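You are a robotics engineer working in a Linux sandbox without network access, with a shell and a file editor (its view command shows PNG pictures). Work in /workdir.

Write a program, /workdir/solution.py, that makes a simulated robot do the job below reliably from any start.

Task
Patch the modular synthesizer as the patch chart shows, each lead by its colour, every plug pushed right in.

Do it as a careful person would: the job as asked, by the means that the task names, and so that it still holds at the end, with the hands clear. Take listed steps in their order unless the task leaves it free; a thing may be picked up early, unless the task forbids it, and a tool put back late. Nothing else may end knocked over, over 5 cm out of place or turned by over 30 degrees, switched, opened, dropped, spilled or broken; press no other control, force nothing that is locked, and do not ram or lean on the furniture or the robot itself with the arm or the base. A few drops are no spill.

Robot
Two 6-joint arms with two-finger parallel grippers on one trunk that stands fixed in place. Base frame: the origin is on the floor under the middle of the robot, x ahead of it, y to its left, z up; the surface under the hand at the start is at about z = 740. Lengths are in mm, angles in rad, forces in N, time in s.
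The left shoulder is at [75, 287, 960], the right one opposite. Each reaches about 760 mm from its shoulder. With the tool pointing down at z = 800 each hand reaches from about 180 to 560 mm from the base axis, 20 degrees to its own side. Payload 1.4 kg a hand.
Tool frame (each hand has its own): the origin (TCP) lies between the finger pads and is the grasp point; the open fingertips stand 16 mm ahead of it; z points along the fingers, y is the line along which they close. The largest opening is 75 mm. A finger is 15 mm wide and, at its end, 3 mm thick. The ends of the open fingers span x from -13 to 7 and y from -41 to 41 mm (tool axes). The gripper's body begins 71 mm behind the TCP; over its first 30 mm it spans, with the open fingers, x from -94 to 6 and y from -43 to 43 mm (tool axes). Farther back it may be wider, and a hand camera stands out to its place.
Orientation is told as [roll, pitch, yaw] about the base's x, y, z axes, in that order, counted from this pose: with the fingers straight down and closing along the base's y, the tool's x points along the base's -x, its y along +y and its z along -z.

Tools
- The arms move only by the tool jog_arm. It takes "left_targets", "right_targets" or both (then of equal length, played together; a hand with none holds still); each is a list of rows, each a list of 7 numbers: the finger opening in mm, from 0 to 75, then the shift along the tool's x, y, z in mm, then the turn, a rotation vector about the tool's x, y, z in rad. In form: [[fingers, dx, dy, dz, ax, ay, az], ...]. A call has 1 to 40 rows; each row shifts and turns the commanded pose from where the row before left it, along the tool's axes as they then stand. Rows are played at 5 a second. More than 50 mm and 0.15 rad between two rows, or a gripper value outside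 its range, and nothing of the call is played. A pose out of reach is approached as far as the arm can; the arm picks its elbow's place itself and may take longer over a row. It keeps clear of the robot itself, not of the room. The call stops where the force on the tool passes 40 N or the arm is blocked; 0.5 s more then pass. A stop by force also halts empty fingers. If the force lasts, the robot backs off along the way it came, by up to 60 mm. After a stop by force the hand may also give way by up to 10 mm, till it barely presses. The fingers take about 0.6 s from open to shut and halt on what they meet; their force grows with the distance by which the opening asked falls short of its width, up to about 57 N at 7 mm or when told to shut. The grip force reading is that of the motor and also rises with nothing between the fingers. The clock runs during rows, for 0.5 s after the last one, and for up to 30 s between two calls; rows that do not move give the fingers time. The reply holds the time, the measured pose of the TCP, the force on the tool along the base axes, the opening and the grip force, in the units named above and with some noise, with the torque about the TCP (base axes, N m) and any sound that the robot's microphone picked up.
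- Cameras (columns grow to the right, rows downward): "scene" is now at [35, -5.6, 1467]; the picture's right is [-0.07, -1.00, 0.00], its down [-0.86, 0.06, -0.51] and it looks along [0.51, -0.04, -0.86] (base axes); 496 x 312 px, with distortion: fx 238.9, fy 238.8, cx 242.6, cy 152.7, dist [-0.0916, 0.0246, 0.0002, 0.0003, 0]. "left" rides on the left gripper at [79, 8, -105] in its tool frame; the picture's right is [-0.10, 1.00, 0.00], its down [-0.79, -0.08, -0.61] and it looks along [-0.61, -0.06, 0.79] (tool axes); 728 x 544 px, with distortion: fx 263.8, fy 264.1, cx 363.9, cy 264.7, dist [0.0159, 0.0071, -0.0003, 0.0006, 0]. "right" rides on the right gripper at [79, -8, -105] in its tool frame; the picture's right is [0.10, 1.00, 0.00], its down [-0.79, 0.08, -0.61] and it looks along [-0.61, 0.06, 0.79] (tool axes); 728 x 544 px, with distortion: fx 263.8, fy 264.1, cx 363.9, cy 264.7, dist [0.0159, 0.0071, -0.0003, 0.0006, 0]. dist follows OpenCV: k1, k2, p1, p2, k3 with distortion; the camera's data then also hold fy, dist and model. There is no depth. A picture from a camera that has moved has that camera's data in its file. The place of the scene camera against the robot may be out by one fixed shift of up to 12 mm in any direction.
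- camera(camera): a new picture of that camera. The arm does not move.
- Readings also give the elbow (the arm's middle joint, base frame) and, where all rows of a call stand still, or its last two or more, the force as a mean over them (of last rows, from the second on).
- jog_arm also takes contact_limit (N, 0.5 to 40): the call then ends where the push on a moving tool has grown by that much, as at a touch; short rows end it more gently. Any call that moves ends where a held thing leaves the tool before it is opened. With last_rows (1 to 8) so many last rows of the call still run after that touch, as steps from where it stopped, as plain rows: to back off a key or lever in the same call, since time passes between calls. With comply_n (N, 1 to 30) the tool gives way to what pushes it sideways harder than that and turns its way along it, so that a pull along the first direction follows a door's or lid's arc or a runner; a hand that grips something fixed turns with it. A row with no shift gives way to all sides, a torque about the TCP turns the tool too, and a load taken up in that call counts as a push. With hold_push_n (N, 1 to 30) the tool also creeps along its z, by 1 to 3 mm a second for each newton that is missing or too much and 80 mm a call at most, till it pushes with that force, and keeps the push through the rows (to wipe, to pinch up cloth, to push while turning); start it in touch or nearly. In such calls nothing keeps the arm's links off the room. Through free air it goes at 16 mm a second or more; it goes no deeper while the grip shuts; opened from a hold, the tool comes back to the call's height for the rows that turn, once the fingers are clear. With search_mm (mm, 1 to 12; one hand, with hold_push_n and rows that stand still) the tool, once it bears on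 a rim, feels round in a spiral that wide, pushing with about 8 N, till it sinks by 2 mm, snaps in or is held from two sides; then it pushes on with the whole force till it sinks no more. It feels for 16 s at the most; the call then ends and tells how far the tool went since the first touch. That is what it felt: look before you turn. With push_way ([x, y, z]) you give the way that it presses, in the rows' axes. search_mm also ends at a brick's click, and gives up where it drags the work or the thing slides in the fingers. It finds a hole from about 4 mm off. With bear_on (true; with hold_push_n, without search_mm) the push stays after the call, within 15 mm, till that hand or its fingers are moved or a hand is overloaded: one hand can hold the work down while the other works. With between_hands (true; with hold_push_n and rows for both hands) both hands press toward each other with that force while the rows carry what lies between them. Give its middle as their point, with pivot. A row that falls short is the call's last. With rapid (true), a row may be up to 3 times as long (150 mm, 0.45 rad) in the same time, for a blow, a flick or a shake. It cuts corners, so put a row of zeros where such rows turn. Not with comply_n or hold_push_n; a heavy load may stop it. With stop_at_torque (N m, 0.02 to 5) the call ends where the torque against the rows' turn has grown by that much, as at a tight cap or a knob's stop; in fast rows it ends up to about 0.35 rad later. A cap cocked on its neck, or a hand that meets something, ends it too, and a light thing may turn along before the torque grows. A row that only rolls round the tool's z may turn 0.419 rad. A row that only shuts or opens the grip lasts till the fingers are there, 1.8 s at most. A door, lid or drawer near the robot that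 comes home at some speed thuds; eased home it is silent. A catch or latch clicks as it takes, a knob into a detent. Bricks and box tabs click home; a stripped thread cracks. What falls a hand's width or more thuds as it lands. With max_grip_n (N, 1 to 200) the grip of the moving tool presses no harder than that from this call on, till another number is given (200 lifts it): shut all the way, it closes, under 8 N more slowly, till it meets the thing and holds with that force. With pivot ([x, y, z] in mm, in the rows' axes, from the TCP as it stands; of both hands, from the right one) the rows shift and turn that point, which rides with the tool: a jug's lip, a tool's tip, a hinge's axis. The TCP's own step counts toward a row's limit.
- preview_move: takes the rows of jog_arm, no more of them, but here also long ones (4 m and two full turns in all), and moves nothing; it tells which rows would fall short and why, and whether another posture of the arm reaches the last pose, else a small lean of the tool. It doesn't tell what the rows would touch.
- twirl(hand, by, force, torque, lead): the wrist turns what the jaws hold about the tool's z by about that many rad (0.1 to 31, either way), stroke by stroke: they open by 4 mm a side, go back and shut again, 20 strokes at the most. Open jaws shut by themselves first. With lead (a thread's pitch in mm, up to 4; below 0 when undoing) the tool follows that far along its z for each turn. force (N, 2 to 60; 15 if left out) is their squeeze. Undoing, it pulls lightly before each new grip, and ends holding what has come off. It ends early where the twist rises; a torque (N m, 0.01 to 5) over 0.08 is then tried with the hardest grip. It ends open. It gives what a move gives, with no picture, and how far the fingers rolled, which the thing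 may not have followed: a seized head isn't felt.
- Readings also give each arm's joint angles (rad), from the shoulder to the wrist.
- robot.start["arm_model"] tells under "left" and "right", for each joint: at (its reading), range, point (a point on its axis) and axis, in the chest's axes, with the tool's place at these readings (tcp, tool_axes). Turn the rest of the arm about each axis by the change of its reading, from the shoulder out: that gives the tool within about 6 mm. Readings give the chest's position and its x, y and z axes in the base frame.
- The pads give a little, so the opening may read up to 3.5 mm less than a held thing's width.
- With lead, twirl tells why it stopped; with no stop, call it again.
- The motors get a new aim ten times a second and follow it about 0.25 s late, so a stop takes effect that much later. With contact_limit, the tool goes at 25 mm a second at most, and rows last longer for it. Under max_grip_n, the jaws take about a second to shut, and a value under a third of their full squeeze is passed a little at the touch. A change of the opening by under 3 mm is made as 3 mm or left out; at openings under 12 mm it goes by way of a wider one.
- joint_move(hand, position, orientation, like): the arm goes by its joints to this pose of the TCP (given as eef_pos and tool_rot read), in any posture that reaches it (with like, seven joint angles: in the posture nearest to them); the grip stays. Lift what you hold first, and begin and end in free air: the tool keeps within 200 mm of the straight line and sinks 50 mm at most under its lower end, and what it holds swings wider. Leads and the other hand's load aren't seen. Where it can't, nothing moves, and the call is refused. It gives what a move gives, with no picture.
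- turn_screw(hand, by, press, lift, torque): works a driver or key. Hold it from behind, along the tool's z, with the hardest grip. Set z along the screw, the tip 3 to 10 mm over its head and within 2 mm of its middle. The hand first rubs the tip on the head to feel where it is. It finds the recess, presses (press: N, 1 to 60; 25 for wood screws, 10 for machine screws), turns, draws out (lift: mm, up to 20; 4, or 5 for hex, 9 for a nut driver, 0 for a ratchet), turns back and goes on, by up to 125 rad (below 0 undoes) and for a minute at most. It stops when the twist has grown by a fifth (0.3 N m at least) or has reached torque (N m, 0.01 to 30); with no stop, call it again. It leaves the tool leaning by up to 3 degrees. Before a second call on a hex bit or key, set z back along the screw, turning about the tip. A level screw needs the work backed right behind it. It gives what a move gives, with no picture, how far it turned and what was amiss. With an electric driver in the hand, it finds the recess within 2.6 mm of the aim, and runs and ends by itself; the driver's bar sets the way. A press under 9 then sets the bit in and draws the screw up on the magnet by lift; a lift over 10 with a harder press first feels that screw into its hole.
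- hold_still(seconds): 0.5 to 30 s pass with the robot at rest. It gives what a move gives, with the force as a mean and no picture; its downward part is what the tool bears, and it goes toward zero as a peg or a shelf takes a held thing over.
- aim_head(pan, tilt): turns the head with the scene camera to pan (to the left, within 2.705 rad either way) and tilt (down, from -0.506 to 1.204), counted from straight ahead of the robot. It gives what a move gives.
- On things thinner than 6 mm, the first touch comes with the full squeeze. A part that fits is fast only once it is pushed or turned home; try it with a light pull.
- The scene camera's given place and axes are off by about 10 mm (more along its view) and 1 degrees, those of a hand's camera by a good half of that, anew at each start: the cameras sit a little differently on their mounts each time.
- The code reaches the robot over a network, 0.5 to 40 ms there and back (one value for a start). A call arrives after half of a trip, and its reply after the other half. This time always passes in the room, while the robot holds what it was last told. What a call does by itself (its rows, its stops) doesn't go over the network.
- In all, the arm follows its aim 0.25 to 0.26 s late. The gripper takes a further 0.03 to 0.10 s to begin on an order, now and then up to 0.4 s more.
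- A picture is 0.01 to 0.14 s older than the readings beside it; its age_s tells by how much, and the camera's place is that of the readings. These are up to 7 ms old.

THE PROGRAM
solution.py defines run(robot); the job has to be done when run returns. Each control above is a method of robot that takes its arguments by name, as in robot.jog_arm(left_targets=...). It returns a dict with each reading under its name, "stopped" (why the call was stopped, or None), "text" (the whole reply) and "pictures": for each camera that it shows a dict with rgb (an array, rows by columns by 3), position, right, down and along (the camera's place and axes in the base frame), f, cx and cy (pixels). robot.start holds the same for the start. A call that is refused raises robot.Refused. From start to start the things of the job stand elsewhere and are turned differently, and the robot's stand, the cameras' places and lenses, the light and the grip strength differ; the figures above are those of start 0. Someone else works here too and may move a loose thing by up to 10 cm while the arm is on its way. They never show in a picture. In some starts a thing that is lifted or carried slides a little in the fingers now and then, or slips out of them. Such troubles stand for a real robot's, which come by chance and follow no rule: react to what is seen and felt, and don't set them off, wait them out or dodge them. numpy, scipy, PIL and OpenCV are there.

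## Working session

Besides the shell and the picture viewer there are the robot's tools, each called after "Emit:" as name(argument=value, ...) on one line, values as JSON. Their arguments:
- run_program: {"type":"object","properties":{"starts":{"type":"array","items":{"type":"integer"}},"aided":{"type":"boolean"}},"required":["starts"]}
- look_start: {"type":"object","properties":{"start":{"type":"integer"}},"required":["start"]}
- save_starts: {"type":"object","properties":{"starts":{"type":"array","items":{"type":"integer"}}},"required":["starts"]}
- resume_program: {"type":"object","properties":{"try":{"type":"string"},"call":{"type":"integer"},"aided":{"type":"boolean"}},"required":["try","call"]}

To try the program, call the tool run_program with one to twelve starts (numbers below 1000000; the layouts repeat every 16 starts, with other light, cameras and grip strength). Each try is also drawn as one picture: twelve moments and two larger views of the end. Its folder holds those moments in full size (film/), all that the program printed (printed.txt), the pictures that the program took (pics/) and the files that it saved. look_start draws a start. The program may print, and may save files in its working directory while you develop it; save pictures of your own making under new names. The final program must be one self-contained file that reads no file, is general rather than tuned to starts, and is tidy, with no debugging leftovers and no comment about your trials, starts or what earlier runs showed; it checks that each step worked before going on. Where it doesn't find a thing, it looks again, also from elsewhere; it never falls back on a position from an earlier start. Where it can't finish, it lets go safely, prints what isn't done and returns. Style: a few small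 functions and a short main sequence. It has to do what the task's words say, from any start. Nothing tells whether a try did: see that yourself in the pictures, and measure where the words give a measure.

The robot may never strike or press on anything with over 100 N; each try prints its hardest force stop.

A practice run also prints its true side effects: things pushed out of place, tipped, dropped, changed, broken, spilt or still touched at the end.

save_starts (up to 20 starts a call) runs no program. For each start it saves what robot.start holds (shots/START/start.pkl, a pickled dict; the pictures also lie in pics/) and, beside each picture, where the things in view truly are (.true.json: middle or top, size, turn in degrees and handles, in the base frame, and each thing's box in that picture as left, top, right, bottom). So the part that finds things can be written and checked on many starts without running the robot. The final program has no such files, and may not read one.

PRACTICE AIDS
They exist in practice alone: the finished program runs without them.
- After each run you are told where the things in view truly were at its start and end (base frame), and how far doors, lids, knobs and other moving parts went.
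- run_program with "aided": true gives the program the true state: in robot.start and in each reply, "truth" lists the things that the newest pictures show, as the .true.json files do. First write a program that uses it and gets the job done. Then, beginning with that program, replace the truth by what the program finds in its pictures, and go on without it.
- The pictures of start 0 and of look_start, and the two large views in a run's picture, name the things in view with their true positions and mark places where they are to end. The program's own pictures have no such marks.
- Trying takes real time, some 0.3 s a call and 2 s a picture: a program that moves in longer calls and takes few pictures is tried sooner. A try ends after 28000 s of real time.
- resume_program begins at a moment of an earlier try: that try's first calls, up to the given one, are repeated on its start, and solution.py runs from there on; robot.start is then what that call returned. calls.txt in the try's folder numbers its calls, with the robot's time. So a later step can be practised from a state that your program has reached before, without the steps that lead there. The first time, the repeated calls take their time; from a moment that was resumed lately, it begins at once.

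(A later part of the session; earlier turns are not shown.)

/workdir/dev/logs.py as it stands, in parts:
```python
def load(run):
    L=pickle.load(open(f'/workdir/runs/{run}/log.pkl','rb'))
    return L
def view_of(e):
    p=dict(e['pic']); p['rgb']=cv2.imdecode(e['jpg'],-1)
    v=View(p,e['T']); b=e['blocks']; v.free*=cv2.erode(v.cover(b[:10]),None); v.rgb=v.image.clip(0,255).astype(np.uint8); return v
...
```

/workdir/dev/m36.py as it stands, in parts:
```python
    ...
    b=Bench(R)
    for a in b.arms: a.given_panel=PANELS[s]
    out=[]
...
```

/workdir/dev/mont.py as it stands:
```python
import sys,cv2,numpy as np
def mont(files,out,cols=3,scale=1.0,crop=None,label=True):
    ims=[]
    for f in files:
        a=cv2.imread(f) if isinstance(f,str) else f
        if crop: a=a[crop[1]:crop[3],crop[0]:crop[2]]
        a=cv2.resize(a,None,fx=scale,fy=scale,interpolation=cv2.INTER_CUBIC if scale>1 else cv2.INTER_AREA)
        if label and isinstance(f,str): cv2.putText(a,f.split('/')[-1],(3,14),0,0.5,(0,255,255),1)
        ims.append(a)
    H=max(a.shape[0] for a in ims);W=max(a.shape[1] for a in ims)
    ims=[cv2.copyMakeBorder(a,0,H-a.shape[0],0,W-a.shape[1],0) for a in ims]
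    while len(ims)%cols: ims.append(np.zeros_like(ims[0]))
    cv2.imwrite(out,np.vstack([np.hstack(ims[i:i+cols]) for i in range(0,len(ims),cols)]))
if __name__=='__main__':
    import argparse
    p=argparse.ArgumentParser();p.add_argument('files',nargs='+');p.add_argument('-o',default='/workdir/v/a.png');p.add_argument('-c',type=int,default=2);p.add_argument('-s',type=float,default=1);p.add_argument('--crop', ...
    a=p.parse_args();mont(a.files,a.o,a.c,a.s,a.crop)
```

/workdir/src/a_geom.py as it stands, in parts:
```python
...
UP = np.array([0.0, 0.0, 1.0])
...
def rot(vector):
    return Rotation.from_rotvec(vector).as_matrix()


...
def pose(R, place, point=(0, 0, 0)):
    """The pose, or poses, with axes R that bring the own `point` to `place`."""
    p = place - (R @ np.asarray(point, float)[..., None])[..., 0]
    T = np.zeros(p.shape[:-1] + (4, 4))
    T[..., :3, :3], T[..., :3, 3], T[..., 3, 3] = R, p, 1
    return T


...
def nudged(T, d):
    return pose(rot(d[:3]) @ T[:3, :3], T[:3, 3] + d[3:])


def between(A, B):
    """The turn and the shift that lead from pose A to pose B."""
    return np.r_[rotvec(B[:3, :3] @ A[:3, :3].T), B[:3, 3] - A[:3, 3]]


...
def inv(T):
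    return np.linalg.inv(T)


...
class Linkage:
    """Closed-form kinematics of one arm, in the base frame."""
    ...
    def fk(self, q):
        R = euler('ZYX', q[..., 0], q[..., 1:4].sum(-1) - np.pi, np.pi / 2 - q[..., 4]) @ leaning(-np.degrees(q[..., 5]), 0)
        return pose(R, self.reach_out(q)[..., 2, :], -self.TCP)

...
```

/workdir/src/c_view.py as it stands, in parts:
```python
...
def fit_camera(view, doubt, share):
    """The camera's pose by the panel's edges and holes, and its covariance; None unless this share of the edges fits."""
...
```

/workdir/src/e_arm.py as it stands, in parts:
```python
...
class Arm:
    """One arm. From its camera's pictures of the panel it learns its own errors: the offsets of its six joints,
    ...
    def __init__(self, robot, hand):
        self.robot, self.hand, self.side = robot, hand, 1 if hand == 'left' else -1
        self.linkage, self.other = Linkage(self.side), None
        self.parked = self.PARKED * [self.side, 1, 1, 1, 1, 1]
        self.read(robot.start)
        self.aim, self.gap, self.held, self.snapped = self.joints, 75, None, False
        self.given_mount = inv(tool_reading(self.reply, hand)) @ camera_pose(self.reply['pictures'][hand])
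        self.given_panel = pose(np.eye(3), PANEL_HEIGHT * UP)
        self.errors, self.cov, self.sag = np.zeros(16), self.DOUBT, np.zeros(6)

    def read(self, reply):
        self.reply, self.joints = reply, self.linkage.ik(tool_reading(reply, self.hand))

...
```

```bash
cd /workdir && cat src/g_moves.py
```

```text
# ---------------------------------------------------------------- choosing poses

PITCH = 60    # degrees between the fingers and a plug that is held for plugging in
READY = Plug(HOLD, np.array([np.sin(np.radians(PITCH)), 0, np.cos(np.radians(PITCH))]))
HANG = np.array([60, 0, 430])    # where a hand lets a lead hang, from the place that both hands reach best

# Grasps as pitch, roll about the plug and skew against it: for a plug on the table, for any other, for plugging in.
FROM_ABOVE = grid(range(40, 141, 5), range(-18, 19, 6), grid((0, 180), range(-36, 37, 12)).sum(1))
FROM_ANYWHERE = grid(range(45, 136, 15), range(-180, 180, 15), grid((0, 180), (-24, 0, 24)).sum(1))
FOR_PLUGGING = grid([PITCH, PITCH + 6], range(-180, 180, 6), [0])


def hand_axes(held):
    """In the tool's frame: the way the fingers point across the held plug, the way they close, the plug's axis."""
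    ahead = unit(UP - held.axis[2] * held.axis)
    return ahead, np.cross(held.axis, ahead), held.axis


def overhang(held):
    """How far the fingertips reach along the held plug beyond its sleeve's middle."""
    return ([6, 0, 16] - held.middle) @ held.axis


def misfit(held):
    """How far a grip is from the best one for plugging in; above 1 it won't do."""
    pitch, depth = np.degrees(np.arctan2(held.axis[0], held.axis[2])), (HOLD - held.middle) @ hand_axes(held)[0]
    return max(abs(pitch - 58) / 11, abs(depth - 4) / 7, abs(overhang(held) - 6) / 9)


def backed(T, mm):
    return T @ pose(np.eye(3), -mm * UP)


def grasp_pose(plug, pitch, roll=0, skew=0):
    turn = euler('ZXY', np.radians(roll), np.radians(skew), -np.radians(pitch))
    return pose(plug_frame(plug.axis) @ turn, plug.along(-BEHIND), HOLD)


def rate_grasps(bench, arm, plug, angles, others):
    """The cost and the strain of these grasps, with the other arm at these joint angles."""
    pitch, roll, skew = angles.T
    poses, around = grasp_pose(plug, pitch, roll, skew), (28, bench.boxes(plug.middle[2] > 60), others)
    cost = 15 * np.sin(np.radians(skew)) ** 2 + np.abs(pitch - 90) / 25 + 3 * (skew > 90) + 20 * max(0.8 - plug.score(), 0)
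    cost += np.square(arm.solve(poses)[:, 4:] - [np.pi / 2, 0]) @ [4, 0.4]
    if plug.lies():
        beside = plug.along(np.arange(-16, 9, 4))[:, None] + np.outer([-15, -12, -9, 9, 12, 15], plug_frame(plug.axis)[:, 1])
        cost += (roll / 9) ** 2 + 20 * bench.clutter(beside).mean() - 7 * ((pitch == PITCH) & (skew == 0))
    strain = arm.strain(poses, *around)
    strain[strain < 30] += arm.strain(backed(poses[strain < 30], 45), *around) / 2
    return cost + strain, strain


def choose_grasp(bench, plugs):
    """The strain, the arm, the plug and the angles of the best grasp of a loose plug."""
    options = []
    for arm, plug in itertools.product(bench.arms, plugs):
        angles = FROM_ABOVE if plug.lies() else FROM_ANYWHERE
        cost, strain = rate_grasps(bench, arm, plug, angles, None)
        options.append((cost.min() + (arm not in bench.out), strain[cost.argmin()], arm, plug, angles[cost.argmin()]))
    return min(options, key=lambda option: option[0])[1:]


def cord_room(poses, cord):
    """How far a hanging cord stays from the backs of the open fingers at these poses. It may hang deeper between them."""
    x, y, z = np.moveaxis(apply(inv(poses), cord), -1, 0)
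    depths, backs = np.array(FINGER)[::-1, :2].T
    back = np.where(np.abs(y) < 30, np.interp(z, depths, backs), np.interp(z, depths[[1, -1]], backs[[1, -1]]))
    return np.maximum(back - x, np.abs(y) - 75).min(-1)


def choose_offer(bench, arm, plug, cord):
    """The cost of the best grasp of the other hand's hanging plug, that hand's pose for it (None: as it is), and its angles."""
    upper, options = arm.other, []
    in_the_way = np.maximum(16 - cord_room(grasp_pose(plug, *FOR_PLUGGING.T), cord[4:]), 0) ** 2 / 12 + (FOR_PLUGGING[:, 0] > PITCH)
    for turn in (None, 0, 25, -25, 50, -50, 80, -80):
        move = np.eye(4) if turn is None else pose(rot(np.radians(turn) * UP), bench.site()[0] + HANG - (30, 0, 280), plug.middle)
        offer = move @ upper.tool()
        cost = rate_grasps(bench, arm, plug.moved(move), FOR_PLUGGING, upper.solve(offer))[0] + in_the_way
        extra = 0 if turn is None else 5 + upper.strain(offer[None], 10, FIXTURES)[0]
        options.append((cost.min() + extra, None if turn is None else offer, FOR_PLUGGING[cost.argmin()]))
    note('offers', np.array([option[0] for option in options]), cord_room(grasp_pose(plug, *min(options, key=lambda o: o[0])[2]), cord[4:]))
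    return min(options, key=lambda option: option[0])


def seating(arm, held, jack, boxes):
    """The best tool pose that stands the held plug's tip on the jack, and its strain."""
    ahead, across, axis = hand_axes(held)
    headings = np.radians(np.arange(-120, 121, 6))
    poses = pose(euler('Z', headings) @ [ahead, -across, -axis], JACKS[jack], held.along(PIN))
    strain = arm.strain(shifted(poses, (SLEEVE - PIN) * UP), 22, boxes) + 5 * (arm.solve(poses)[:, 4] - np.pi / 2) ** 2 + headings ** 4 * 2
    return poses[np.argmin(strain)], strain.min()


def choose_jacks(bench, colour):
    """The hands with their jacks, in the order of plugging in. A hand that reaches neither jack gets a spare one."""
    options = []
    for (first, second), (jack, mate) in itertools.product(itertools.permutations(bench.arms), itertools.permutations(CHART[colour])):
        begin = seating(first, READY, jack, bench.boxes())[1]
        for other in set(range(len(JACKS))) - {jack, *bench.plugged}:
            cost = begin + 12 * (first.side * (JACKS[jack][1] - JACKS[other][1]) < 0)
            if other != mate:
                cost += 12 + max(np.linalg.norm(JACKS[other] - JACKS[jack]) - 170, 0) + 3 * (JACKS[other][0] > -20)
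            options.append((cost, first, jack, second, other))
    best = (np.inf,)
    for cost, first, jack, second, other in sorted(options, key=lambda option: option[0]):
        if cost < best[0]:
            cost += seating(second, READY, other, bench.boxes(also=[jack]))[1]
            best = min(best, (cost, (first, jack), (second, other)), key=lambda option: option[0])
    note('plan', best[0], [(arm.hand, jack) for arm, jack in best[1:]])
    return best[1:]


def way_in(arm, goal):
    """A pose in front of the goal from which the hand passes under the loops."""
    ahead = unit(goal[:3, 2] * [1, 1, 0])
    poses = shifted(goal, np.outer([-120, -95, -70, -40], ahead) + np.outer([35, 45, 55, 60], UP))
    return poses[np.argmax(np.minimum(np.minimum(arm.slack(poses), arm.room(poses) / 100 - 0.1), 0))]


def waiting(bench, arm, goal):
    """A pose beside the other hand's goal, clear of that hand but near enough to leave the lead slack."""
    offsets = grid(range(-160, 41, 20), range(-180, 181, 20), (70, 110))
    offsets = offsets[(np.linalg.norm(offsets, axis=1) < 205) & (arm.side * offsets @ bench.site()[1] > 50)]
    places = apply(goal, HOLD) + offsets
    poses = pose(leaning(arm.outward(places), PITCH), places, HOLD)
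    room = np.minimum(*(arm.room(poses, arm.other.solve(T)) for T in (goal, way_in(arm.other, goal))))
    return poses[np.argmin(arm.strain(poses, 10, bench.boxes(True)) - np.minimum(room, 50) / 2 + offsets[:, 0] / 40)]


# ---------------------------------------------------------------- getting a lead into the hands

def let_go(arm, gap=30, back=70):
    arm.grip(gap)
    arm.nudge(backed(arm.tool(), back), 12)


def close_on(arm, plug, goal):
    """Bring the open fingers round the plug, a little deeper than the goal, and shut them. True if they have it well;
    else they let go."""
    goal = shifted(goal, (1.5 if plug.lies() else 4.5) * unit(goal[:3, 2] - goal[:3, 2] @ plug.axis * plug.axis))
    arm.nudge(backed(goal, 26), 10)
    arm.settle(backed(goal, 20), HOLD, (2, 2, 3))
    arm.nudge(goal, 4)
    if plug.middle[2] > 0:
        arm.settle(goal, HOLD, (2.5, 2.5, 2.5))
    held = plug.moved(inv(arm.tool()))
    if arm.grip(18, 10) and arm.width() < 21:
        arm.grip(0)
    note('down', held, 'gap', arm.width())
    arm.held = Plug(held.middle * [1, 0, 1], unit(held.axis * [1, 0, 1]))
    if not arm.holds() or arm.width() < 8.7:
        let_go(arm, 32)
    return arm.holds()


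def pick(bench, arm, plug, angles, colour, sights, cord=()):
    """Look at the plug from close by and grip it, keeping off the boxes round its cord if it hangs. True if the fingers have it."""
    note('grasp', arm.hand, plug, angles)
    arm.gap = 75 if cord else 60
    if not bench.go(arm, backed(grasp_pose(plug, *angles), 45), 30, 50, bool(cord), cord):
        return False
    sights = [(view, 0.3 * colours) for view, colours in sights] + sights_of([arm.look()], colour)
    seen = plug_near(plug.middle, sights)
    note('close', seen)
    dev_plug(arm, seen, colour)
    options = grasp_pose(seen, *(angles + grid([0], range(-180, 180, 3), [0])).T)
    goal = options[np.argmax((options * grasp_pose(plug, *angles))[:, :3, :3].sum((1, 2)))]
    if seen.scores[-1] < 0.45 or seen.axis @ plug.axis < 0.85 or arm.slack(goal) < -0.08 or arm.room(goal, arm.other.joints) < -5:
        return False
    arm.gap = 75 if cord else 24 + 20 * abs(np.sin(np.radians(angles[2]))) if seen.lies() else 31
    return close_on(arm, seen, goal)


def shove(bench, y, way):
    """Slide the synthesizer some 25 mm at this y, toward the robot (way -1) or away from it (1), with shut fingers."""
    spot, along = np.array([-way * 96.0, y, -26]), np.array([way, 0, 0])
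    arm = bench.nearest(spot)
    poses = pose(leaning(*grid(arm.outward(spot) + np.arange(-30, 31, 10), range(15, 56, 5)).T), spot, HOLD)
    start = poses[np.argmin(arm.strain(poses, 0, bench.boxes()) + 5 * np.abs(poses[:, :2, 2] - [0.5 + 0.25 * way, 0]).sum(1))]
    arm.gap = 0
    if bench.go(arm, shifted(start, 45 * UP), 30, 50, True) and arm.nudge(start, 8):
        newtons, pulse, gone = 4, np.r_[0.25, 0.5, 0.75, [1] * 4, 0.6, 0.3, 0], 0
        for _ in range(16):
            arm.press(np.array([shifted(start, (gone + 8) * along)] * len(pulse)), HOLD, np.outer(newtons * pulse, along))
            gone, before = (arm.at() - spot) @ along, gone
            note('shoved', newtons, arm.at() - spot)
            newtons += 2 * (gone < before + 3)
            if gone > 42 or newtons > 22 or arm.at()[2] > -6:
                break
        arm.nudge(pose(start[:3, :3], arm.at() - 12 * along + 40 * UP, HOLD), 10)
    if not bench.view(arm, (0, y / 3, 0), 0, 30, 300).placed:
        bench.finds_panel()
    note('slid', bench.slid(grid([0], (-170, 0, 170), [0]))[:, 0])


def set_straight(bench):
    """Slide the synthesizer back if it has got out of its place."""
    ends = grid([0], (-180, 180), [0])
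    for _ in range(5):
        off = bench.slid(ends)[:, 0]
        if abs(off.mean()) > 32:
            shove(bench, ends[np.argmax(np.abs(off)), 1], -np.sign(off.mean()))


def pick_loose(bench, colour):
    """Grip a plug of the loose lead, making room for that behind the synthesizer if need be. The hand, or None."""
    for _ in range(6):
        plugs, sights = bench.search(colour)
        if not plugs:
            return None
        strain, arm, plug, angles = choose_grasp(bench, plugs)
        note('strain', strain)
        if strain < 8 or plug.middle[0] < 66 or bench.slid(np.zeros(3))[0] < -45:
            if strain < 60 and pick(bench, arm, plug, angles, colour, sights):
                return arm
            bench.misses.append(plug.middle)
            return None
        shove(bench, 180 * arm.side, -1)
    return None


def hoist(bench, arm):
    """Raise the gripped plug till its lead hangs free. True if it does. A lead that lies by a corner of the synthesizer
    may be caught round the foot there; it comes out when drawn straight up, with the case lifting a little."""
    spot = arm.at()[:2]
    corner = np.sign(spot) * (68, 195)
    spot = corner + (20, 0) if np.linalg.norm(spot - corner) < 160 else np.clip(spot, (-180, -300), (80, 300))
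    arm.nudge(shifted(arm.tool(), 50 * UP), 12)
    if not (arm.holds() and bench.go(arm, arm.aloft(np.r_[spot, 130]), 30, 30)):
        return False
    for height in (330, 375, 420):
        arm.nudge(arm.aloft(np.r_[spot, height]), 14)
        if arm.holds() and arm.at()[2] > height - 20:
            return True
    return False


def around(points, half):
    return [(point - half, point + half) for point in points]


def find_hanging(bench, arm, colour):
    """The plug that hangs from the other hand, once it has stopped swinging, or else None; and the sights of it."""
    upper, views = arm.other.held.moved(arm.other.tool()), []
    spot = upper.middle - upper.axis * (45, 45, 0) - 280 * UP
    bench.robot.hold_still(seconds=8)
    for turn in (35, -5, 15):
        views.append(bench.view(arm, spot, turn, 60, 240, avoid=around(np.linspace(spot, upper.middle, 5), 40), unlike=views))
        if len(views) > 1:
            sights = sights_of(views, colour)
            plugs = find_plugs(sights, spot - (130, 130, 70), spot + 130, lambda points: points[..., 2] > 0)
            note('hanging', *plugs)
            if plugs and plugs[0].score() > (0.62 if len(views) == 2 else 0.5):
                return plugs[0], sights
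    return None, []


def take_hanging(bench, arm, colour):
    """Grip the plug that hangs from the other hand, ready for plugging in. True if the fingers have it.
    Where it hangs badly, the other hand offers it another way round."""
    upper, site = arm.other, bench.site()[0]
    offer, misses, unseen = upper.aloft(site + HANG, UP), 0, 0
    for attempt in range(10):
        if offer is not None:
            bench.go(upper, offer, 30, 25)
        if not upper.holds() or unseen == 4:
            break
        plug, sights = find_hanging(bench, arm, colour)
        unseen += plug is None
        cord = plug and trace_cord(plug, sights, upper.at())
        cost, offer, angles = choose_offer(bench, arm, plug, cord) if plug else (np.inf, None, None)
        if cost > 15 + 2 * attempt:
            misses = 2
        elif offer is None:
            if pick(bench, arm, plug, angles, colour, sights, around([*cord[::2], *np.linspace(cord[-1], upper.at(), 6)], 10)):
                return True
            misses += 1
        if misses == 2:
            offer, misses = upper.aloft(site + HANG, rot(2.4 * attempt * UP) @ [1, 0, 0]), 0
    return False


def spread(bench):
    """Bring the hands side by side in front of the synthesizer, turned toward each other; the lower one goes first."""
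    site, left = bench.site()
    ahead = np.degrees(np.arctan2(-left[0], left[1]))
    arrived = set()
    for arm in 3 * sorted(bench.arms, key=lambda arm: arm.at()[2]):
        goal = pose(leaning(ahead - 55 * arm.side, 45), site + 80 * arm.side * left + 190 * UP, HOLD)
        if arm not in arrived and bench.both_hold() and bench.go(arm, goal, 30, 40):
            arrived.add(arm)
    return len(arrived) == 2 and bench.both_hold()


def swap(bench, arm):
    """The other hand goes up, and this one lets its plug hang from it, with the cord drawn straight."""
    site, left = bench.site()
    top, chord = arm.other.aloft(site + HANG, UP), 160 * arm.side * left - 245 * UP
    if spread(bench) and bench.go_both({arm.other: top, arm: arm.aloft(site + HANG + chord, unit(chord), arm.other.solve(top))}):
        note('release', arm.tool()[:3, :3] @ arm.held.axis @ unit(chord))
        let_go(arm, 60)


def lay_down(bench):
    """Put what the hands hold on the table, with the fingers pointing down so that no loop of cord stays on them."""
    for arm in sorted(bench.arms, key=lambda arm: arm.at()[2]):
        if arm.gap == 0 and arm.width() > 1:
            if not arm.other.holds():
                place = np.array([-150, np.clip(arm.at()[1], -150, 150), TABLE + 28])
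                bench.go(arm, pose(leaning(arm.outward(place), 15), place, HOLD), 25, 30)
            let_go(arm, 24, 100)
            bench.park(arm)


# ---------------------------------------------------------------- plugging in

def measure_held(arm, colour):
    """The held plug in the tool's frame, by how the hand's camera sees it against the panel."""
    view = arm.look()
    expected = arm.held.moved(view.T @ inv(arm.mount()))
    seen = expected.refit(sights_of([view], colour), (0.05, 1.5, 4, 0.002, 0.06), 0)
    dev_plug(arm, seen, colour)
    return seen.moved(inv(arm.tool()))


def find_hole(arm, goal, tip, start, end):
    """Set the pin down at `start` from the goal and draw it lightly to `end`. True if the hole has caught it."""
    arm.settle(shifted(goal, start + 6 * UP), tip, (1, 1, 3))
    arm.nudge(shifted(goal, start - UP), 2.5)
    arm.press(shifted(goal, [start - UP] * 3), tip, np.outer([2, 4, 4], -UP))
    trail, way, drift = [arm.at(tip)], unit(end - start), 0
    for stretch in np.linspace(start, end, 16)[1:].reshape(5, 3, 3):
        drift += 0.6 * (trail[-1] - apply(goal, tip) - start) @ np.cross(UP, way)
        arm.press(shifted(goal, stretch - UP - drift * np.cross(UP, way)), tip, 3 * way - 4 * UP)
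        trail.append(arm.at(tip))
        sunk = max(point[2] for point in trail) - trail[-1][2]
        if sunk > 1.5 or sunk > 0.7 and len(trail) > 2 and (trail[-1] - trail[-2]) @ way < 1:
            dev_trail(goal, tip, trail)
            return True
    dev_trail(goal, tip, trail)
    return (trail[-1] - trail[-2]) @ way < 1.4


def push_home(arm, goal, tip, lean=0):
    """Push the plug down, rocking it so that it doesn't jam, and farther to the side of `lean`. True if it has snapped in."""
    ahead = unit(goal[:3, 2] * [1, 1, 0])
    newtons = np.r_[7, 10, np.linspace(12, 23, 16), 19, 15, 11, 7, 3, 1]
    rows = np.arange(len(newtons))
    pitch, roll = lean + (0.06 + abs(lean) / 2) * np.sin(rows * np.pi / 3), 0.035 * np.sin(rows * np.pi / 4.5)
    turns = rot((np.outer(pitch, np.cross(ahead, UP)) + np.outer(roll, ahead)) * (rows <= 18)[:, None]) @ goal[:3, :3]
    place = arm.at(tip)
    depths = np.linspace(0, place[2] - seated(0).along(PIN)[2], 9)[np.minimum(rows, 8)]
    arm.press(pose(turns, place - np.outer(depths, UP), tip), tip, np.outer(newtons, -UP))
    note('push', dev_rel(arm, goal, tip), lean * 57.3)
    return arm.snapped


def seat(arm, goal, tip):
    """Push the plug home from where the hole has caught it. Whether it has snapped in; None if it isn't even in the hole.
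    A plug that jams has probably turned in the fingers, to the side that made it miss its expected place."""
    caught = arm.at(tip)
    for lean in np.sign((caught - apply(goal, tip))[:2] @ goal[:2, 2]) * np.array([0, 0.09, 0.16, -0.07]):
        if push_home(arm, goal, tip, lean):
            return True
        if arm.at(tip)[2] > -3.5 or np.linalg.norm((arm.at(tip) - caught)[:2]) > 5:
            return None
    return False if arm.at(tip)[2] < -5.5 else None


def withdraw(bench, arm, jack):
    """Let go of the plug in the jack, look at it and back away."""
    way_out = way_in(arm, shifted(arm.tool(), 25 * UP))
    let_go(arm, 22)
    bench.check([arm.look()], [jack])
    arm.nudge(way_out, 20)


def insert(bench, arm, colour, jack):
    """Plug the held plug into the jack and let go of it. True if it then stands there."""
    goal = seating(arm, arm.held, jack, bench.boxes())[0]
    arrived = bench.go(arm, shifted(goal, 20 * UP), 12, 20)
    for side, reach in zip((0, 1.1, -1.1, 0, 2.4, -2.4, 3.8, -3.8), (8, 10, 10, 13, 10, 10, 10, 10)):
        if not (arrived and arm.holds()):
            break
        held = measure_held(arm, colour)
        (goal, strain), tip = seating(arm, held, jack, bench.boxes()), held.along(PIN)
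        note('held', held, 'strain', strain)
        if strain > 25:
            break
        ahead, across, _ = hand_axes(held) @ goal[:3, :3].T
        if find_hole(arm, goal, tip, side * across - reach * ahead, side * across + reach * ahead):
            snapped = seat(arm, goal, tip)
            if snapped is not None:
                bench.plugged[jack], bench.proud[jack] = colour, 0 if snapped and overhang(held) < 10.5 else 3
                withdraw(bench, arm, jack)
                return jack in bench.plugged
        arm.nudge(pose(goal[:3, :3], apply(goal, tip) + 20 * UP, tip), 8)
    arm.nudge(way_in(arm, goal), 15)
    return False


def plug_in(bench, colour):
    """Plug in both ends of the lead that the hands hold."""
    (first, jack), (second, mate) = choose_jacks(bench, colour)
    goal = seating(first, first.held, jack, bench.boxes())[0]
    if (bench.go_both({first: way_in(first, goal), second: waiting(bench, second, goal)})
            and insert(bench, first, colour, jack) and second.holds()):
        mark(bench, 'second', colour)
        bench.go(second, way_in(second, seating(second, second.held, mate, bench.boxes())[0]), 20, 30)
        insert(bench, second, colour, mate)


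def take_standing(bench, jack, next_jack=None):
    """Grip the plug that stands in the jack, with a hand that reaches the next one too. The hand, or None."""
    boxes = [box for box in bench.boxes() if distance(JACKS[jack] + 20 * UP, [box]) > 0]
    arm = min(bench.arms, key=lambda arm: sum(seating(arm, READY, j, boxes)[1] for j in {jack, next_jack} - {None}))
    goal = shifted(seating(arm, READY, jack, boxes)[0], (SLEEVE - PIN + bench.proud[jack] + BEHIND) * UP)
    arm.gap = 24
    if bench.go(arm, way_in(arm, goal), 30, 50, True) and arm.nudge(backed(goal, 45), 15):
        arm.look()
        if close_on(arm, Plug(seated(jack).along(-bench.proud[jack]), -UP), goal):
            return arm
    return None


def press_home(bench, jack):
    """Grip a plug that may stand proud and push it right in."""
    arm = take_standing(bench, jack)
    if arm:
        push_home(arm, arm.tool(), arm.held.along(PIN))
        bench.proud[jack] = 0
        withdraw(bench, arm, jack)


def pull_out(bench, arm, jack):
    """Draw the gripped plug out of its jack. True if it has come out."""
    start, tip = arm.tool(), arm.held.along(PIN)
    for newtons in (4, 7, 10, 13, 16):
        rocking = rot(np.outer(0.04 * np.sin(np.arange(10) * np.pi / 2.25), start[:3, 1])) @ start[:3, :3]
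        arm.press(pose(rocking, apply(start, tip) + 10 * UP, tip), tip, np.outer(newtons * np.r_[0.3, 0.6, [1] * 5, 0.6, 0.3, 0], UP))
        note('pull', newtons, arm.at(tip) - JACKS[jack])
        if arm.at(tip)[2] > -5:
            del bench.plugged[jack]
            return arm.nudge(shifted(start, 40 * UP), 8) and arm.holds()
    return False


def plug_held(bench, colour):
    """Get the other end of the lead that one hand holds, too, regrip till both grips will do, and plug it in."""
    for _ in range(5):
        free = [arm for arm in bench.arms if not arm.holds()]
        if len(free) == 1 and (bench.jacks_of(colour) or not take_hanging(bench, free[0], colour)) or len(free) == 2:
            return
        mark(bench, 'plug_in', colour)
        if bench.both_hold() and all(misfit(arm.held) < 1 for arm in bench.arms) and spread(bench):
            plug_in(bench, colour)
        if bench.both_hold():
            swap(bench, max(bench.arms, key=lambda arm: misfit(arm.held)))


def plug_lead(bench, colour):
    """Take the lead from the table, or out of the one jack that it is in, and plug in both of its ends."""
    jacks = bench.jacks_of(colour)
    arm = take_standing(bench, jacks[0]) if jacks else pick_loose(bench, colour)
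    if arm and (not jacks or pull_out(bench, arm, jacks[0])) and hoist(bench, arm):
        mark(bench, 'held', colour)
        plug_held(bench, colour)


def move_plug(bench, colour, spare, jack):
    arm = take_standing(bench, spare, jack)
    if arm and pull_out(bench, arm, spare) and not insert(bench, arm, colour, jack) and arm.holds():
        insert(bench, arm, colour, spare)


# ---------------------------------------------------------------- the job

def patch(bench, colour):
    """One go at getting the lead of this colour right into its jacks."""
    mark(bench, 'patch', colour)
    has, needs = set(bench.jacks_of(colour)), set(CHART[colour])
    if (needs - has) & set(bench.plugged) or not bench.finds_panel():
        return
    if len(has) < 2:
        plug_lead(bench, colour)
    elif has != needs:
        move_plug(bench, colour, *has - needs, *needs - has)
    lay_down(bench)
    for jack in needs & set(bench.jacks_of(colour)):
        if bench.proud[jack] > PROUD:
            press_home(bench, jack)
    set_straight(bench)


def inspect(bench):
    """Look at each plug in the panel from two sides."""
    mark(bench, 'inspect')
    for y in (120, 0, -120) if bench.finds_panel() else ():
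        arm, views = bench.nearest((-20, y, 0), 100), []
        for turn in (0, 45):
            views.append(bench.view(arm, (-20, y, 10), turn, 60, 220, unlike=views))
        bench.check(views, [jack for jack in bench.plugged if abs(JACKS[jack][1] - y) <= 60])


def run(robot):
    bench = Bench(robot)
    for _ in range(3):
        for colour in CHART:
            for _ in range(6):
                if not bench.done(colour):
                    patch(bench, colour)
        inspect(bench)
        if all(map(bench.done, CHART)) or bench.home is None:
            break
    for arm in bench.arms:
        bench.park(arm)
    mark(bench, 'end', bench.plugged)
    for colour in CHART:
        print(f'The {colour} lead is', 'plugged in.' if bench.done(colour) else 'NOT plugged in as the chart shows.')
```

```bash
cd /workdir && cat dev/v.py dev/w.py; cat dev/lib.py | head -40; grep -v 'look#' runs/044_start46/notes.txt | head -20 | cut -c1-160
```

```text
# usage: v.py run x y z size k idx...
exec(open('/workdir/dev/lib.py').read()); exec(open('/workdir/dev/logs.py').read())
a=sys.argv; L=load(a[1]); c=[float(x) for x in a[2:5]]; size,k=int(a[5]),int(a[6])
ims=[]
for i in a[7:]:
    im=closeup(L[int(i)],c,[],size,k,1.2)[::-1,::-1].copy(); cv2.putText(im,i,(4,16),0,0.6,(255,255,0),2); ims.append(im)
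sheet('a.png',ims,min(len(ims),1500//(size*k)))
# usage: w.py run cols idx... whole pictures (upside-up as taken)
exec(open('/workdir/dev/lib.py').read()); exec(open('/workdir/dev/logs.py').read())
a=sys.argv; L=load(a[1]); ims=[]
for i in a[3:]:
    im=view_of(L[int(i)]).rgb[::-1,::-1].copy(); cv2.putText(im,i,(4,20),0,0.7,(255,255,0),2); ims.append(im)
sheet('a.png',ims,int(a[2]))
import glob,pickle,sys,time,os,json
sys.path.insert(0,'/workdir/dev')
for f in sorted(glob.glob('/workdir/src/[a-y]_*.py')): exec(compile(open(f).read(),f,'exec'))
from mont import mont
np.set_printoptions(precision=2,suppress=True,linewidth=170)
[0 0s] ===== patch red
[89 191s] ===== patch red
[180 398s] ===== patch red
[270 603s] ===== patch red
[360 804s] ===== patch red
[450 1009s] ===== patch red
[540 1211s] ===== patch yellow
[630 1415s] ===== patch yellow
[720 1612s] ===== patch yellow
[810 1811s] ===== patch yellow
[900 2018s] ===== patch yellow
[993 2233s] found P([-184.7 104.9 -44.5] [-29 96  0] [60]) P([-224.1  89.4 -44.5] [-26 97  0] [52])
[995 2237s] again P([-228.5 105.  -44.5] [-28 96  0] [16 74]) P([-187.2 114.1 -44.5] [-26 96  0] [24 70])
[995 2237s] strain 0.0
[995 2237s] grasp left P([-228.5 105.  -44.5] [-28 96  0] [16 74]) [60.  0.  0.]
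[997 2244s] close P([-232.4 108.1 -44.6] [-27 96  0] [ 0 2 88])
[997 2244s]       true [ 3.6 -0.3 -0.4] tilt 90 est 90
[1003 2257s] down P([ 1.1 0.1 15.5] [86 0 51] [ 0 2 88]) gap 9.5
[1007 2276s] ===== held yellow
[1014 2310s] hanging P([-122.6 -113.7 137.5] [  4  -7 -100] [77 83])
```

```bash
cd /workdir && python3 dev/w.py 044_start46 2 6 7 9 11; grep 'look#' runs/044_start14/notes.txt | head -12 | cut -c1-120;  grep 'look#' runs/044_start30/notes.txt | head -12 | cut -c1-120
```

```text
[6 13s]   look#0 l (178, 178, 9) [-0.8  0.6  4.5 -0.1 -5.2 -5. ] 3 
[8 16s]   look#1 l (167, 173, 7) [-0.1  0.4 -0.2 -0.1 -0.6 -0.6] 1 
[10 19s]   look#2 l (129, 138, 5) [ 0.   0.3  0.   1.3 -0.9 -0.2] 1 
[12 22s]   look#3 l (183, 190, 9) [-0.6  0.2 -0.4  3.3 -2.3 -0.2] 6 
[14 26s]   look#4 l (156, 156, 11) [-0.2 -0.5  0.1  0.2  2.1  0.1] 3 
[16 32s]   look#5 l (186, 186, 15) [-0.2  0.7 -0.4  1.1 -0.3  0. ] 5 
[19 43s]   look#6 r (172, 190, 5) [-3.   0.1  3.1 13.1 -6.3 -7.6] 4 
[21 45s]   look#7 r (158, 190, 4) [ 0.3 -0.4 -0.  -1.6  4.6  0.9] 5 
[23 48s]   look#8 r (160, 174, 9) [-0.1 -0.   0.  -0.  -0.8 -1.1] 1 
[25 51s]   look#9 r (120, 145, 7) [-0.1 -0.3  0.5  1.1  2.5 -1.6] 6 
[27 54s]   look#10 r (117, 117, 8) [-0.1 -0.4  0.  -0.2  1.8  0.5] 1 
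[29 61s]   look#11 r (167, 167, 8) [-0.   0.  -0.  -0.8  1.7 -1.6] 2 
[6 16s]   look#0 l (171, 171, 9) [-1.2  1.1  5.  16.8 -6.2 -2.7] 5 
[8 19s]   look#1 l (180, 184, 7) [ 0.2  0.5 -0.3  1.1 -4.8  0.4] 5 
[10 22s]   look#2 l (128, 136, 5) [-0.1  0.4 -0.   0.2  1.2  0.9] 1 
[12 25s]   look#3 l (183, 188, 8) [-0.5 -0.  -0.4  1.4 -0.8 -0.5] 4 
[14 29s]   look#4 l (151, 151, 11) [ 0.1 -0.4  0.3 -0.   0.8  0. ] 2 
[16 34s]   look#5 l (180, 180, 15) [-0.2  0.4 -0.3  0.5 -0.2 -0.2] 3 
[19 46s]   look#6 r (176, 190, 12) [-3.4 -0.   2.8 13.7 -7.  -2.5] 4 
[21 48s]   look#7 r (163, 190, 5) [ 0.4 -0.3  0.3 -2.   0.2  2. ] 4 
[23 50s]   look#8 r (170, 188, 10) [-0.2  0.3  0.1 -0.3 -0.8 -1.3] 3 
[25 53s]   look#9 r (110, 147, 8) [ 0.  -0.1  0.5  0.9  3.7 -1.9] 8 
[27 56s]   look#10 r (117, 121, 9) [ 0.1 -0.3  0.1  0.2 -2.4  0.4] 2 
[29 63s]   look#11 r (170, 171, 10) [-0.   0.1  0.  -0.2  2.4 -0.8] 2 
```

View /workdir/v/a.png

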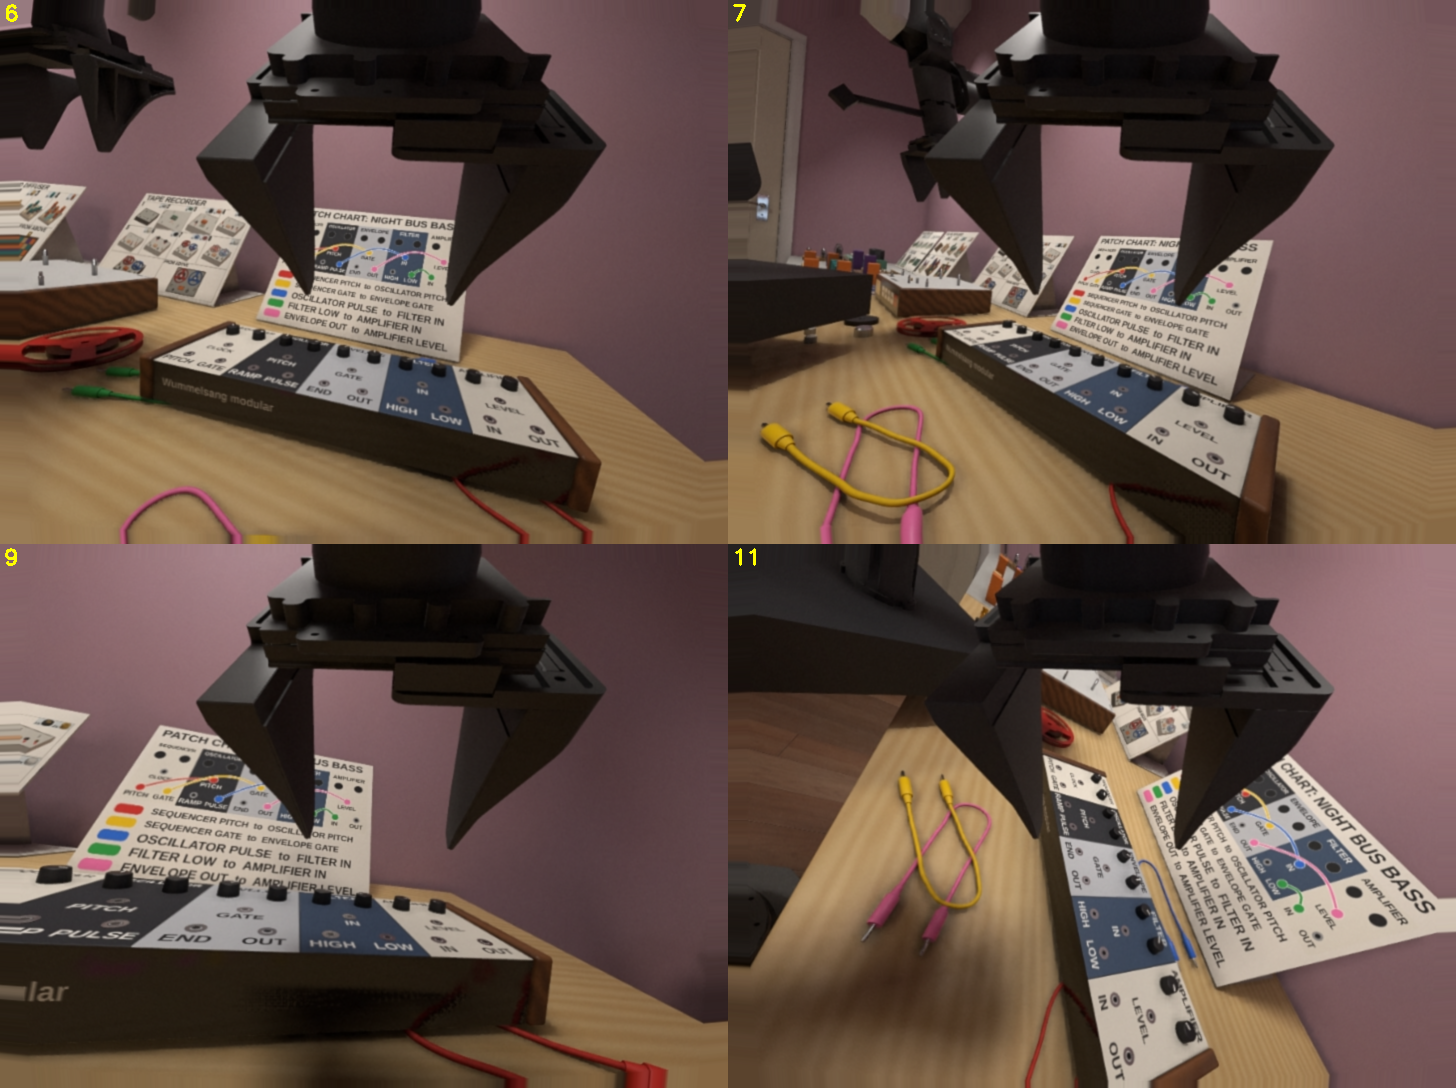

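```bash
cd /workdir && cat dev/logs.py; ls runs | tail -40 | tr '\n' ' '; nproc
```

```text
def load(run):
    L=pickle.load(open(f'/workdir/runs/{run}/log.pkl','rb'))
    return L
def view_of(e):
    p=dict(e['pic']); p['rgb']=cv2.imdecode(e['jpg'],-1)
    v=View(p,e['T']); b=e['blocks']; v.free*=cv2.erode(v.cover(b[:10]),None); v.rgb=v.image.clip(0,255).astype(np.uint8); return v
def save(name,rgb): cv2.imwrite('/workdir/v/'+name,np.ascontiguousarray(rgb[...,::-1]))
def closeup(e,centre,plugs=(),size=120,k=4,gain=1.3):
    v=view_of(e); c=v.project(np.array(centre,float)); x0,y0=(c-size/2).round().astype(int)
    pad=cv2.copyMakeBorder(v.rgb,300,300,300,300,0); x0,y0=np.clip([x0,y0],-300,[728+300-size,544+300-size])
    im=cv2.resize(cv2.convertScaleAbs(pad[y0+300:y0+300+size,x0+300:x0+300+size],alpha=gain),None,fx=k,fy=k,interpolation=cv2.INTER_CUBIC)
    px=lambda p:((v.project(p)-[x0,y0]+0.5)*k).astype(np.int32)
    for p,col in zip(plugs,[(0,255,0),(0,255,255),(255,255,255)]*3):
        F=plug_frame(p.axis); a=np.linspace(0,6.28,20); ring=np.c_[np.cos(a),np.sin(a),0*a]@F.T
        for r,s0,s1 in((5.5,-13,13),(1.75,13,27)):
            cv2.polylines(im,[cv2.convexHull(px(np.vstack([p.along(s0)+r*ring,p.along(s1)+r*ring])))],True,col,1)
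    for j in JACKS: cv2.drawMarker(im,tuple(int(x) for x in px(j)),(255,255,0),0,5)
    return im
def sheet(name,ims,cols):
    ims=list(ims)+[np.zeros_like(ims[0])]*(-len(ims)%cols)
    save(name,np.vstack([np.hstack(ims[i:i+cols]) for i in range(0,len(ims),cols)]))
def mapup(e,centre,colour,size=120,k=4):
    v=view_of(e); c=v.project(np.array(centre,float)); x0,y0=(c-size/2).round().astype(int)
    f=v.free.copy(); v.free[:]=1; m=((colour_map(v,colour)[...,0]+1)*127).astype(np.uint8)
    im=np.dstack([m,m,np.maximum(m,((1-f)*120).astype(np.uint8))]); pad=cv2.copyMakeBorder(im,300,300,300,300,0)
    return cv2.resize(pad[y0+300:y0+300+size,x0+300:x0+300+size],None,fx=k,fy=k,interpolation=cv2.INTER_NEAREST)
032_start9 033_start0 033_start11 033_start2 033_start4 033_start5 033_start9 034_start4 035_start4 036_start0 036_start1 036_start13 036_start3 036_start4 036_start6 036_start7 036_start8 037_start6 038_start4 039_start10 039_start11 039_start12 039_start14 039_start15 039_start2 039_start5 039_start9 040_start1 040_start4 041_start1 042_start4 043_start4 044_start11 044_start13 044_start14 044_start25 044_start27 044_start3 044_start30 044_start46 2
```

```bash
cd /workdir && cat > dev/m48.py <<'EOF'
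# offline: how often does the first calibration view lock on rightly?
exec(open('/workdir/dev/lib.py').read()); exec(open('/workdir/dev/logs.py').read())
if len(sys.argv)>1: exec(open(sys.argv[1]).read())
L=load('044_start46')
lk={'left':Linkage(1),'right':Linkage(-1)}
def cam(e,errors):
    panel=e['given_panel']@pose(rot(errors[12]*UP),errors[13:])
    return inv(panel)@lk[e['hand']].fk(e['joints']+errors[:6])@e['given_mount']@pose(rot(errors[6:9]),errors[9:12])
def doubt_of(e):
    z=np.zeros(16); T=cam(e,z)
    sl=np.stack([between(T,cam(e,z+d)) for d in 1e-5*np.eye(16)],1)/1e-5
    return sl@(Arm.DOUBT+0.001*Arm.SLIDE)@sl.T+Arm.WOBBLE
good=[e for e in L if e['hand']=='right' and e['call']>990][0]
for i in range(6,12):
    e=L[i]; v=view_of(e); D=doubt_of(e)
    Tt=inv(good['panel'])@lk['right'].fk(e['joints']+good['errors'][:6])@good['mount']
    v.T=Tt; f=fit_camera(v,3*Arm.WOBBLE*10,0.4); print(i,'truth fit',v.fit, between(cam(e,np.zeros(16)),f[0])*np.repeat([57.3,1],3) if f else None)
    v.T=cam(e,np.zeros(16)); t0=time.time(); g=fit_camera(v,3*D+np.diag(np.diag(D)),0.1); print('   from prior',v.fit,between(v.T,g[0])*np.repeat([57.3,1],3), round(time.time()-t0,2), np.sqrt(np.diag(D))*np.repeat([57.3,1],3))
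EOF
python3 dev/m48.py
```

```text
6 truth fit (np.int64(171), np.int64(190), 6) [-2.86  0.38  3.89  1.37  7.87 -7.86]
   from prior (np.int64(102), np.int64(190), 0) [ -3.51  -8.15   3.   -11.34  11.2  -45.31] 0.11 [ 2.41  3.02  3.08 17.92 19.91 12.64]
7 truth fit (np.int64(162), np.int64(190), 4) [-2.48 -1.26  3.84  6.03  9.36 -7.08]
   from prior (np.int64(57), np.int64(190), 0) [  -1.15   -2.56   15.11 -107.99  -35.26  -52.81] 0.16 [ 2.44  3.11  2.96 19.33 19.73 13.64]
8 truth fit (np.int64(162), np.int64(179), 9) [-2.65 -0.52  4.19  3.73  7.85 -8.61]
   from prior (np.int64(83), np.int64(179), 0) [ -3.06  -9.41   3.72  -7.01   8.67 -45.22] 0.12 [ 2.37  3.06  3.07 17.91 19.74 12.91]
9 truth fit (np.int64(130), np.int64(164), 3) [ -3.27   1.31   4.12   0.4   12.08 -10.38]
   from prior (np.int64(66), np.int64(155), 0) [ -5.46  -3.59  -1.     7.71  34.43 -28.77] 0.13 [ 2.37  3.09  3.04 18.07 19.49 14.1 ]
10 truth fit (np.int64(135), np.int64(135), 9) [-2.54 -1.01  4.13  2.42 19.17 -5.69]
   from prior (np.int64(135), np.int64(135), 9) [-2.55 -1.    4.11  2.46 19.34 -5.63] 0.16 [ 2.45  3.01  3.06 17.16 19.11 13.86]
11 truth fit (np.int64(188), np.int64(188), 9) [-2.43  1.22  4.31  8.59  9.68 -1.97]
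   from prior (np.int64(188), np.int64(188), 9) [-2.45  1.24  4.29  8.57  9.83 -1.86] 0.12 [ 2.42  3.02  3.08 17.86 19.03 14.29]
```

```bash
cd /workdir && cat > dev/m49.py <<'EOF'
# offline: calibration views with priors drawn from the doubt: right / false locks by share
exec(open('/workdir/dev/lib.py').read()); exec(open('/workdir/dev/logs.py').read())
lk={'left':Linkage(1),'right':Linkage(-1)}
def cam(e,errors):
    panel=e['given_panel']@pose(rot(errors[12]*UP),errors[13:])
    return inv(panel)@lk[e['hand']].fk(e['joints']+errors[:6])@e['given_mount']@pose(rot(errors[6:9]),errors[9:12])
def doubt_of(e):
    z=np.zeros(16); T=cam(e,z)
    sl=np.stack([between(T,cam(e,z+d)) for d in 1e-5*np.eye(16)],1)/1e-5
    return sl@(Arm.DOUBT+0.001*Arm.SLIDE)@sl.T+Arm.WOBBLE
if not os.path.exists('/tmp/cal.pkl'):
    out=[]
    for r in sorted(glob.glob('/workdir/runs/03[69]_start*')+glob.glob('/workdir/runs/044_start*')):
        r=os.path.basename(r); L=load(r)
        for i in range(12):
            e=dict(L[i]); good=[g for g in L if g['hand']==e['hand'] and (g['call']>990 if r=='044_start46' else g['call']>30)][0]
            v=view_of(e); v.T=inv(good['panel'])@lk[e['hand']].fk(e['joints']+good['errors'][:6])@good['mount']
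            f=fit_camera(v,30*Arm.WOBBLE,0.4)
            if f: e['T']=f[0]; e['run']=r; e['i']=i; e['D']=doubt_of(e); e['share']=v.fit[0]/max(110,v.fit[1]); out.append(e)
    pickle.dump(out,open('/tmp/cal.pkl','wb'))
E=pickle.load(open('/tmp/cal.pkl','rb'))
if len(sys.argv)>1: exec(open(sys.argv[1]).read())
draw=np.random.default_rng(1); res=[]; t0=time.time()
for e in E:
    v=view_of(e); D=e['D']
    v.T=nudged(e['T'],draw.multivariate_normal(np.zeros(6),D))
    g=fit_camera(v,3*D+np.diag(np.diag(D)),0.01); off=between(e['T'],g[0]) if g else np.full(6,99.)
    res.append((e['i']%6,np.linalg.norm(off[3:])<4,v.fit[0]/max(110,v.fit[1]),e['share']))
res=np.array(res,float)
print(len(res),'time',(time.time()-t0)/len(res))
for k in range(6):
    r=res[res[:,0]==k]; print(k,'right',r[:,1].mean().round(2),'lowest right shares',np.sort(r[r[:,1]>0,2])[:4],'highest false shares',np.sort(r[r[:,1]==0,2])[::-1][:6])
EOF
python3 dev/m49.py
```

```text
288 time 0.19953183829784393
0 right 0.92 lowest right shares [0.93 0.96 0.97 0.97] highest false shares [0.54 0.52 0.44 0.18]
1 right 0.77 lowest right shares [0.83 0.93 0.94 0.95] highest false shares [0.53 0.52 0.51 0.49 0.47 0.45]
2 right 0.58 lowest right shares [0.87 0.88 0.88 0.9 ] highest false shares [0.61 0.57 0.53 0.49 0.48 0.46]
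3 right 0.71 lowest right shares [0.83 0.94 0.95 0.96] highest false shares [0.57 0.57 0.55 0.52 0.5  0.47]
4 right 0.94 lowest right shares [0.94 0.94 0.96 0.97] highest false shares [0.26 0.25 0.11]
5 right 0.92 lowest right shares [0.91 0.91 0.91 0.91] highest false shares [0.54 0.52 0.22 0.15]
```

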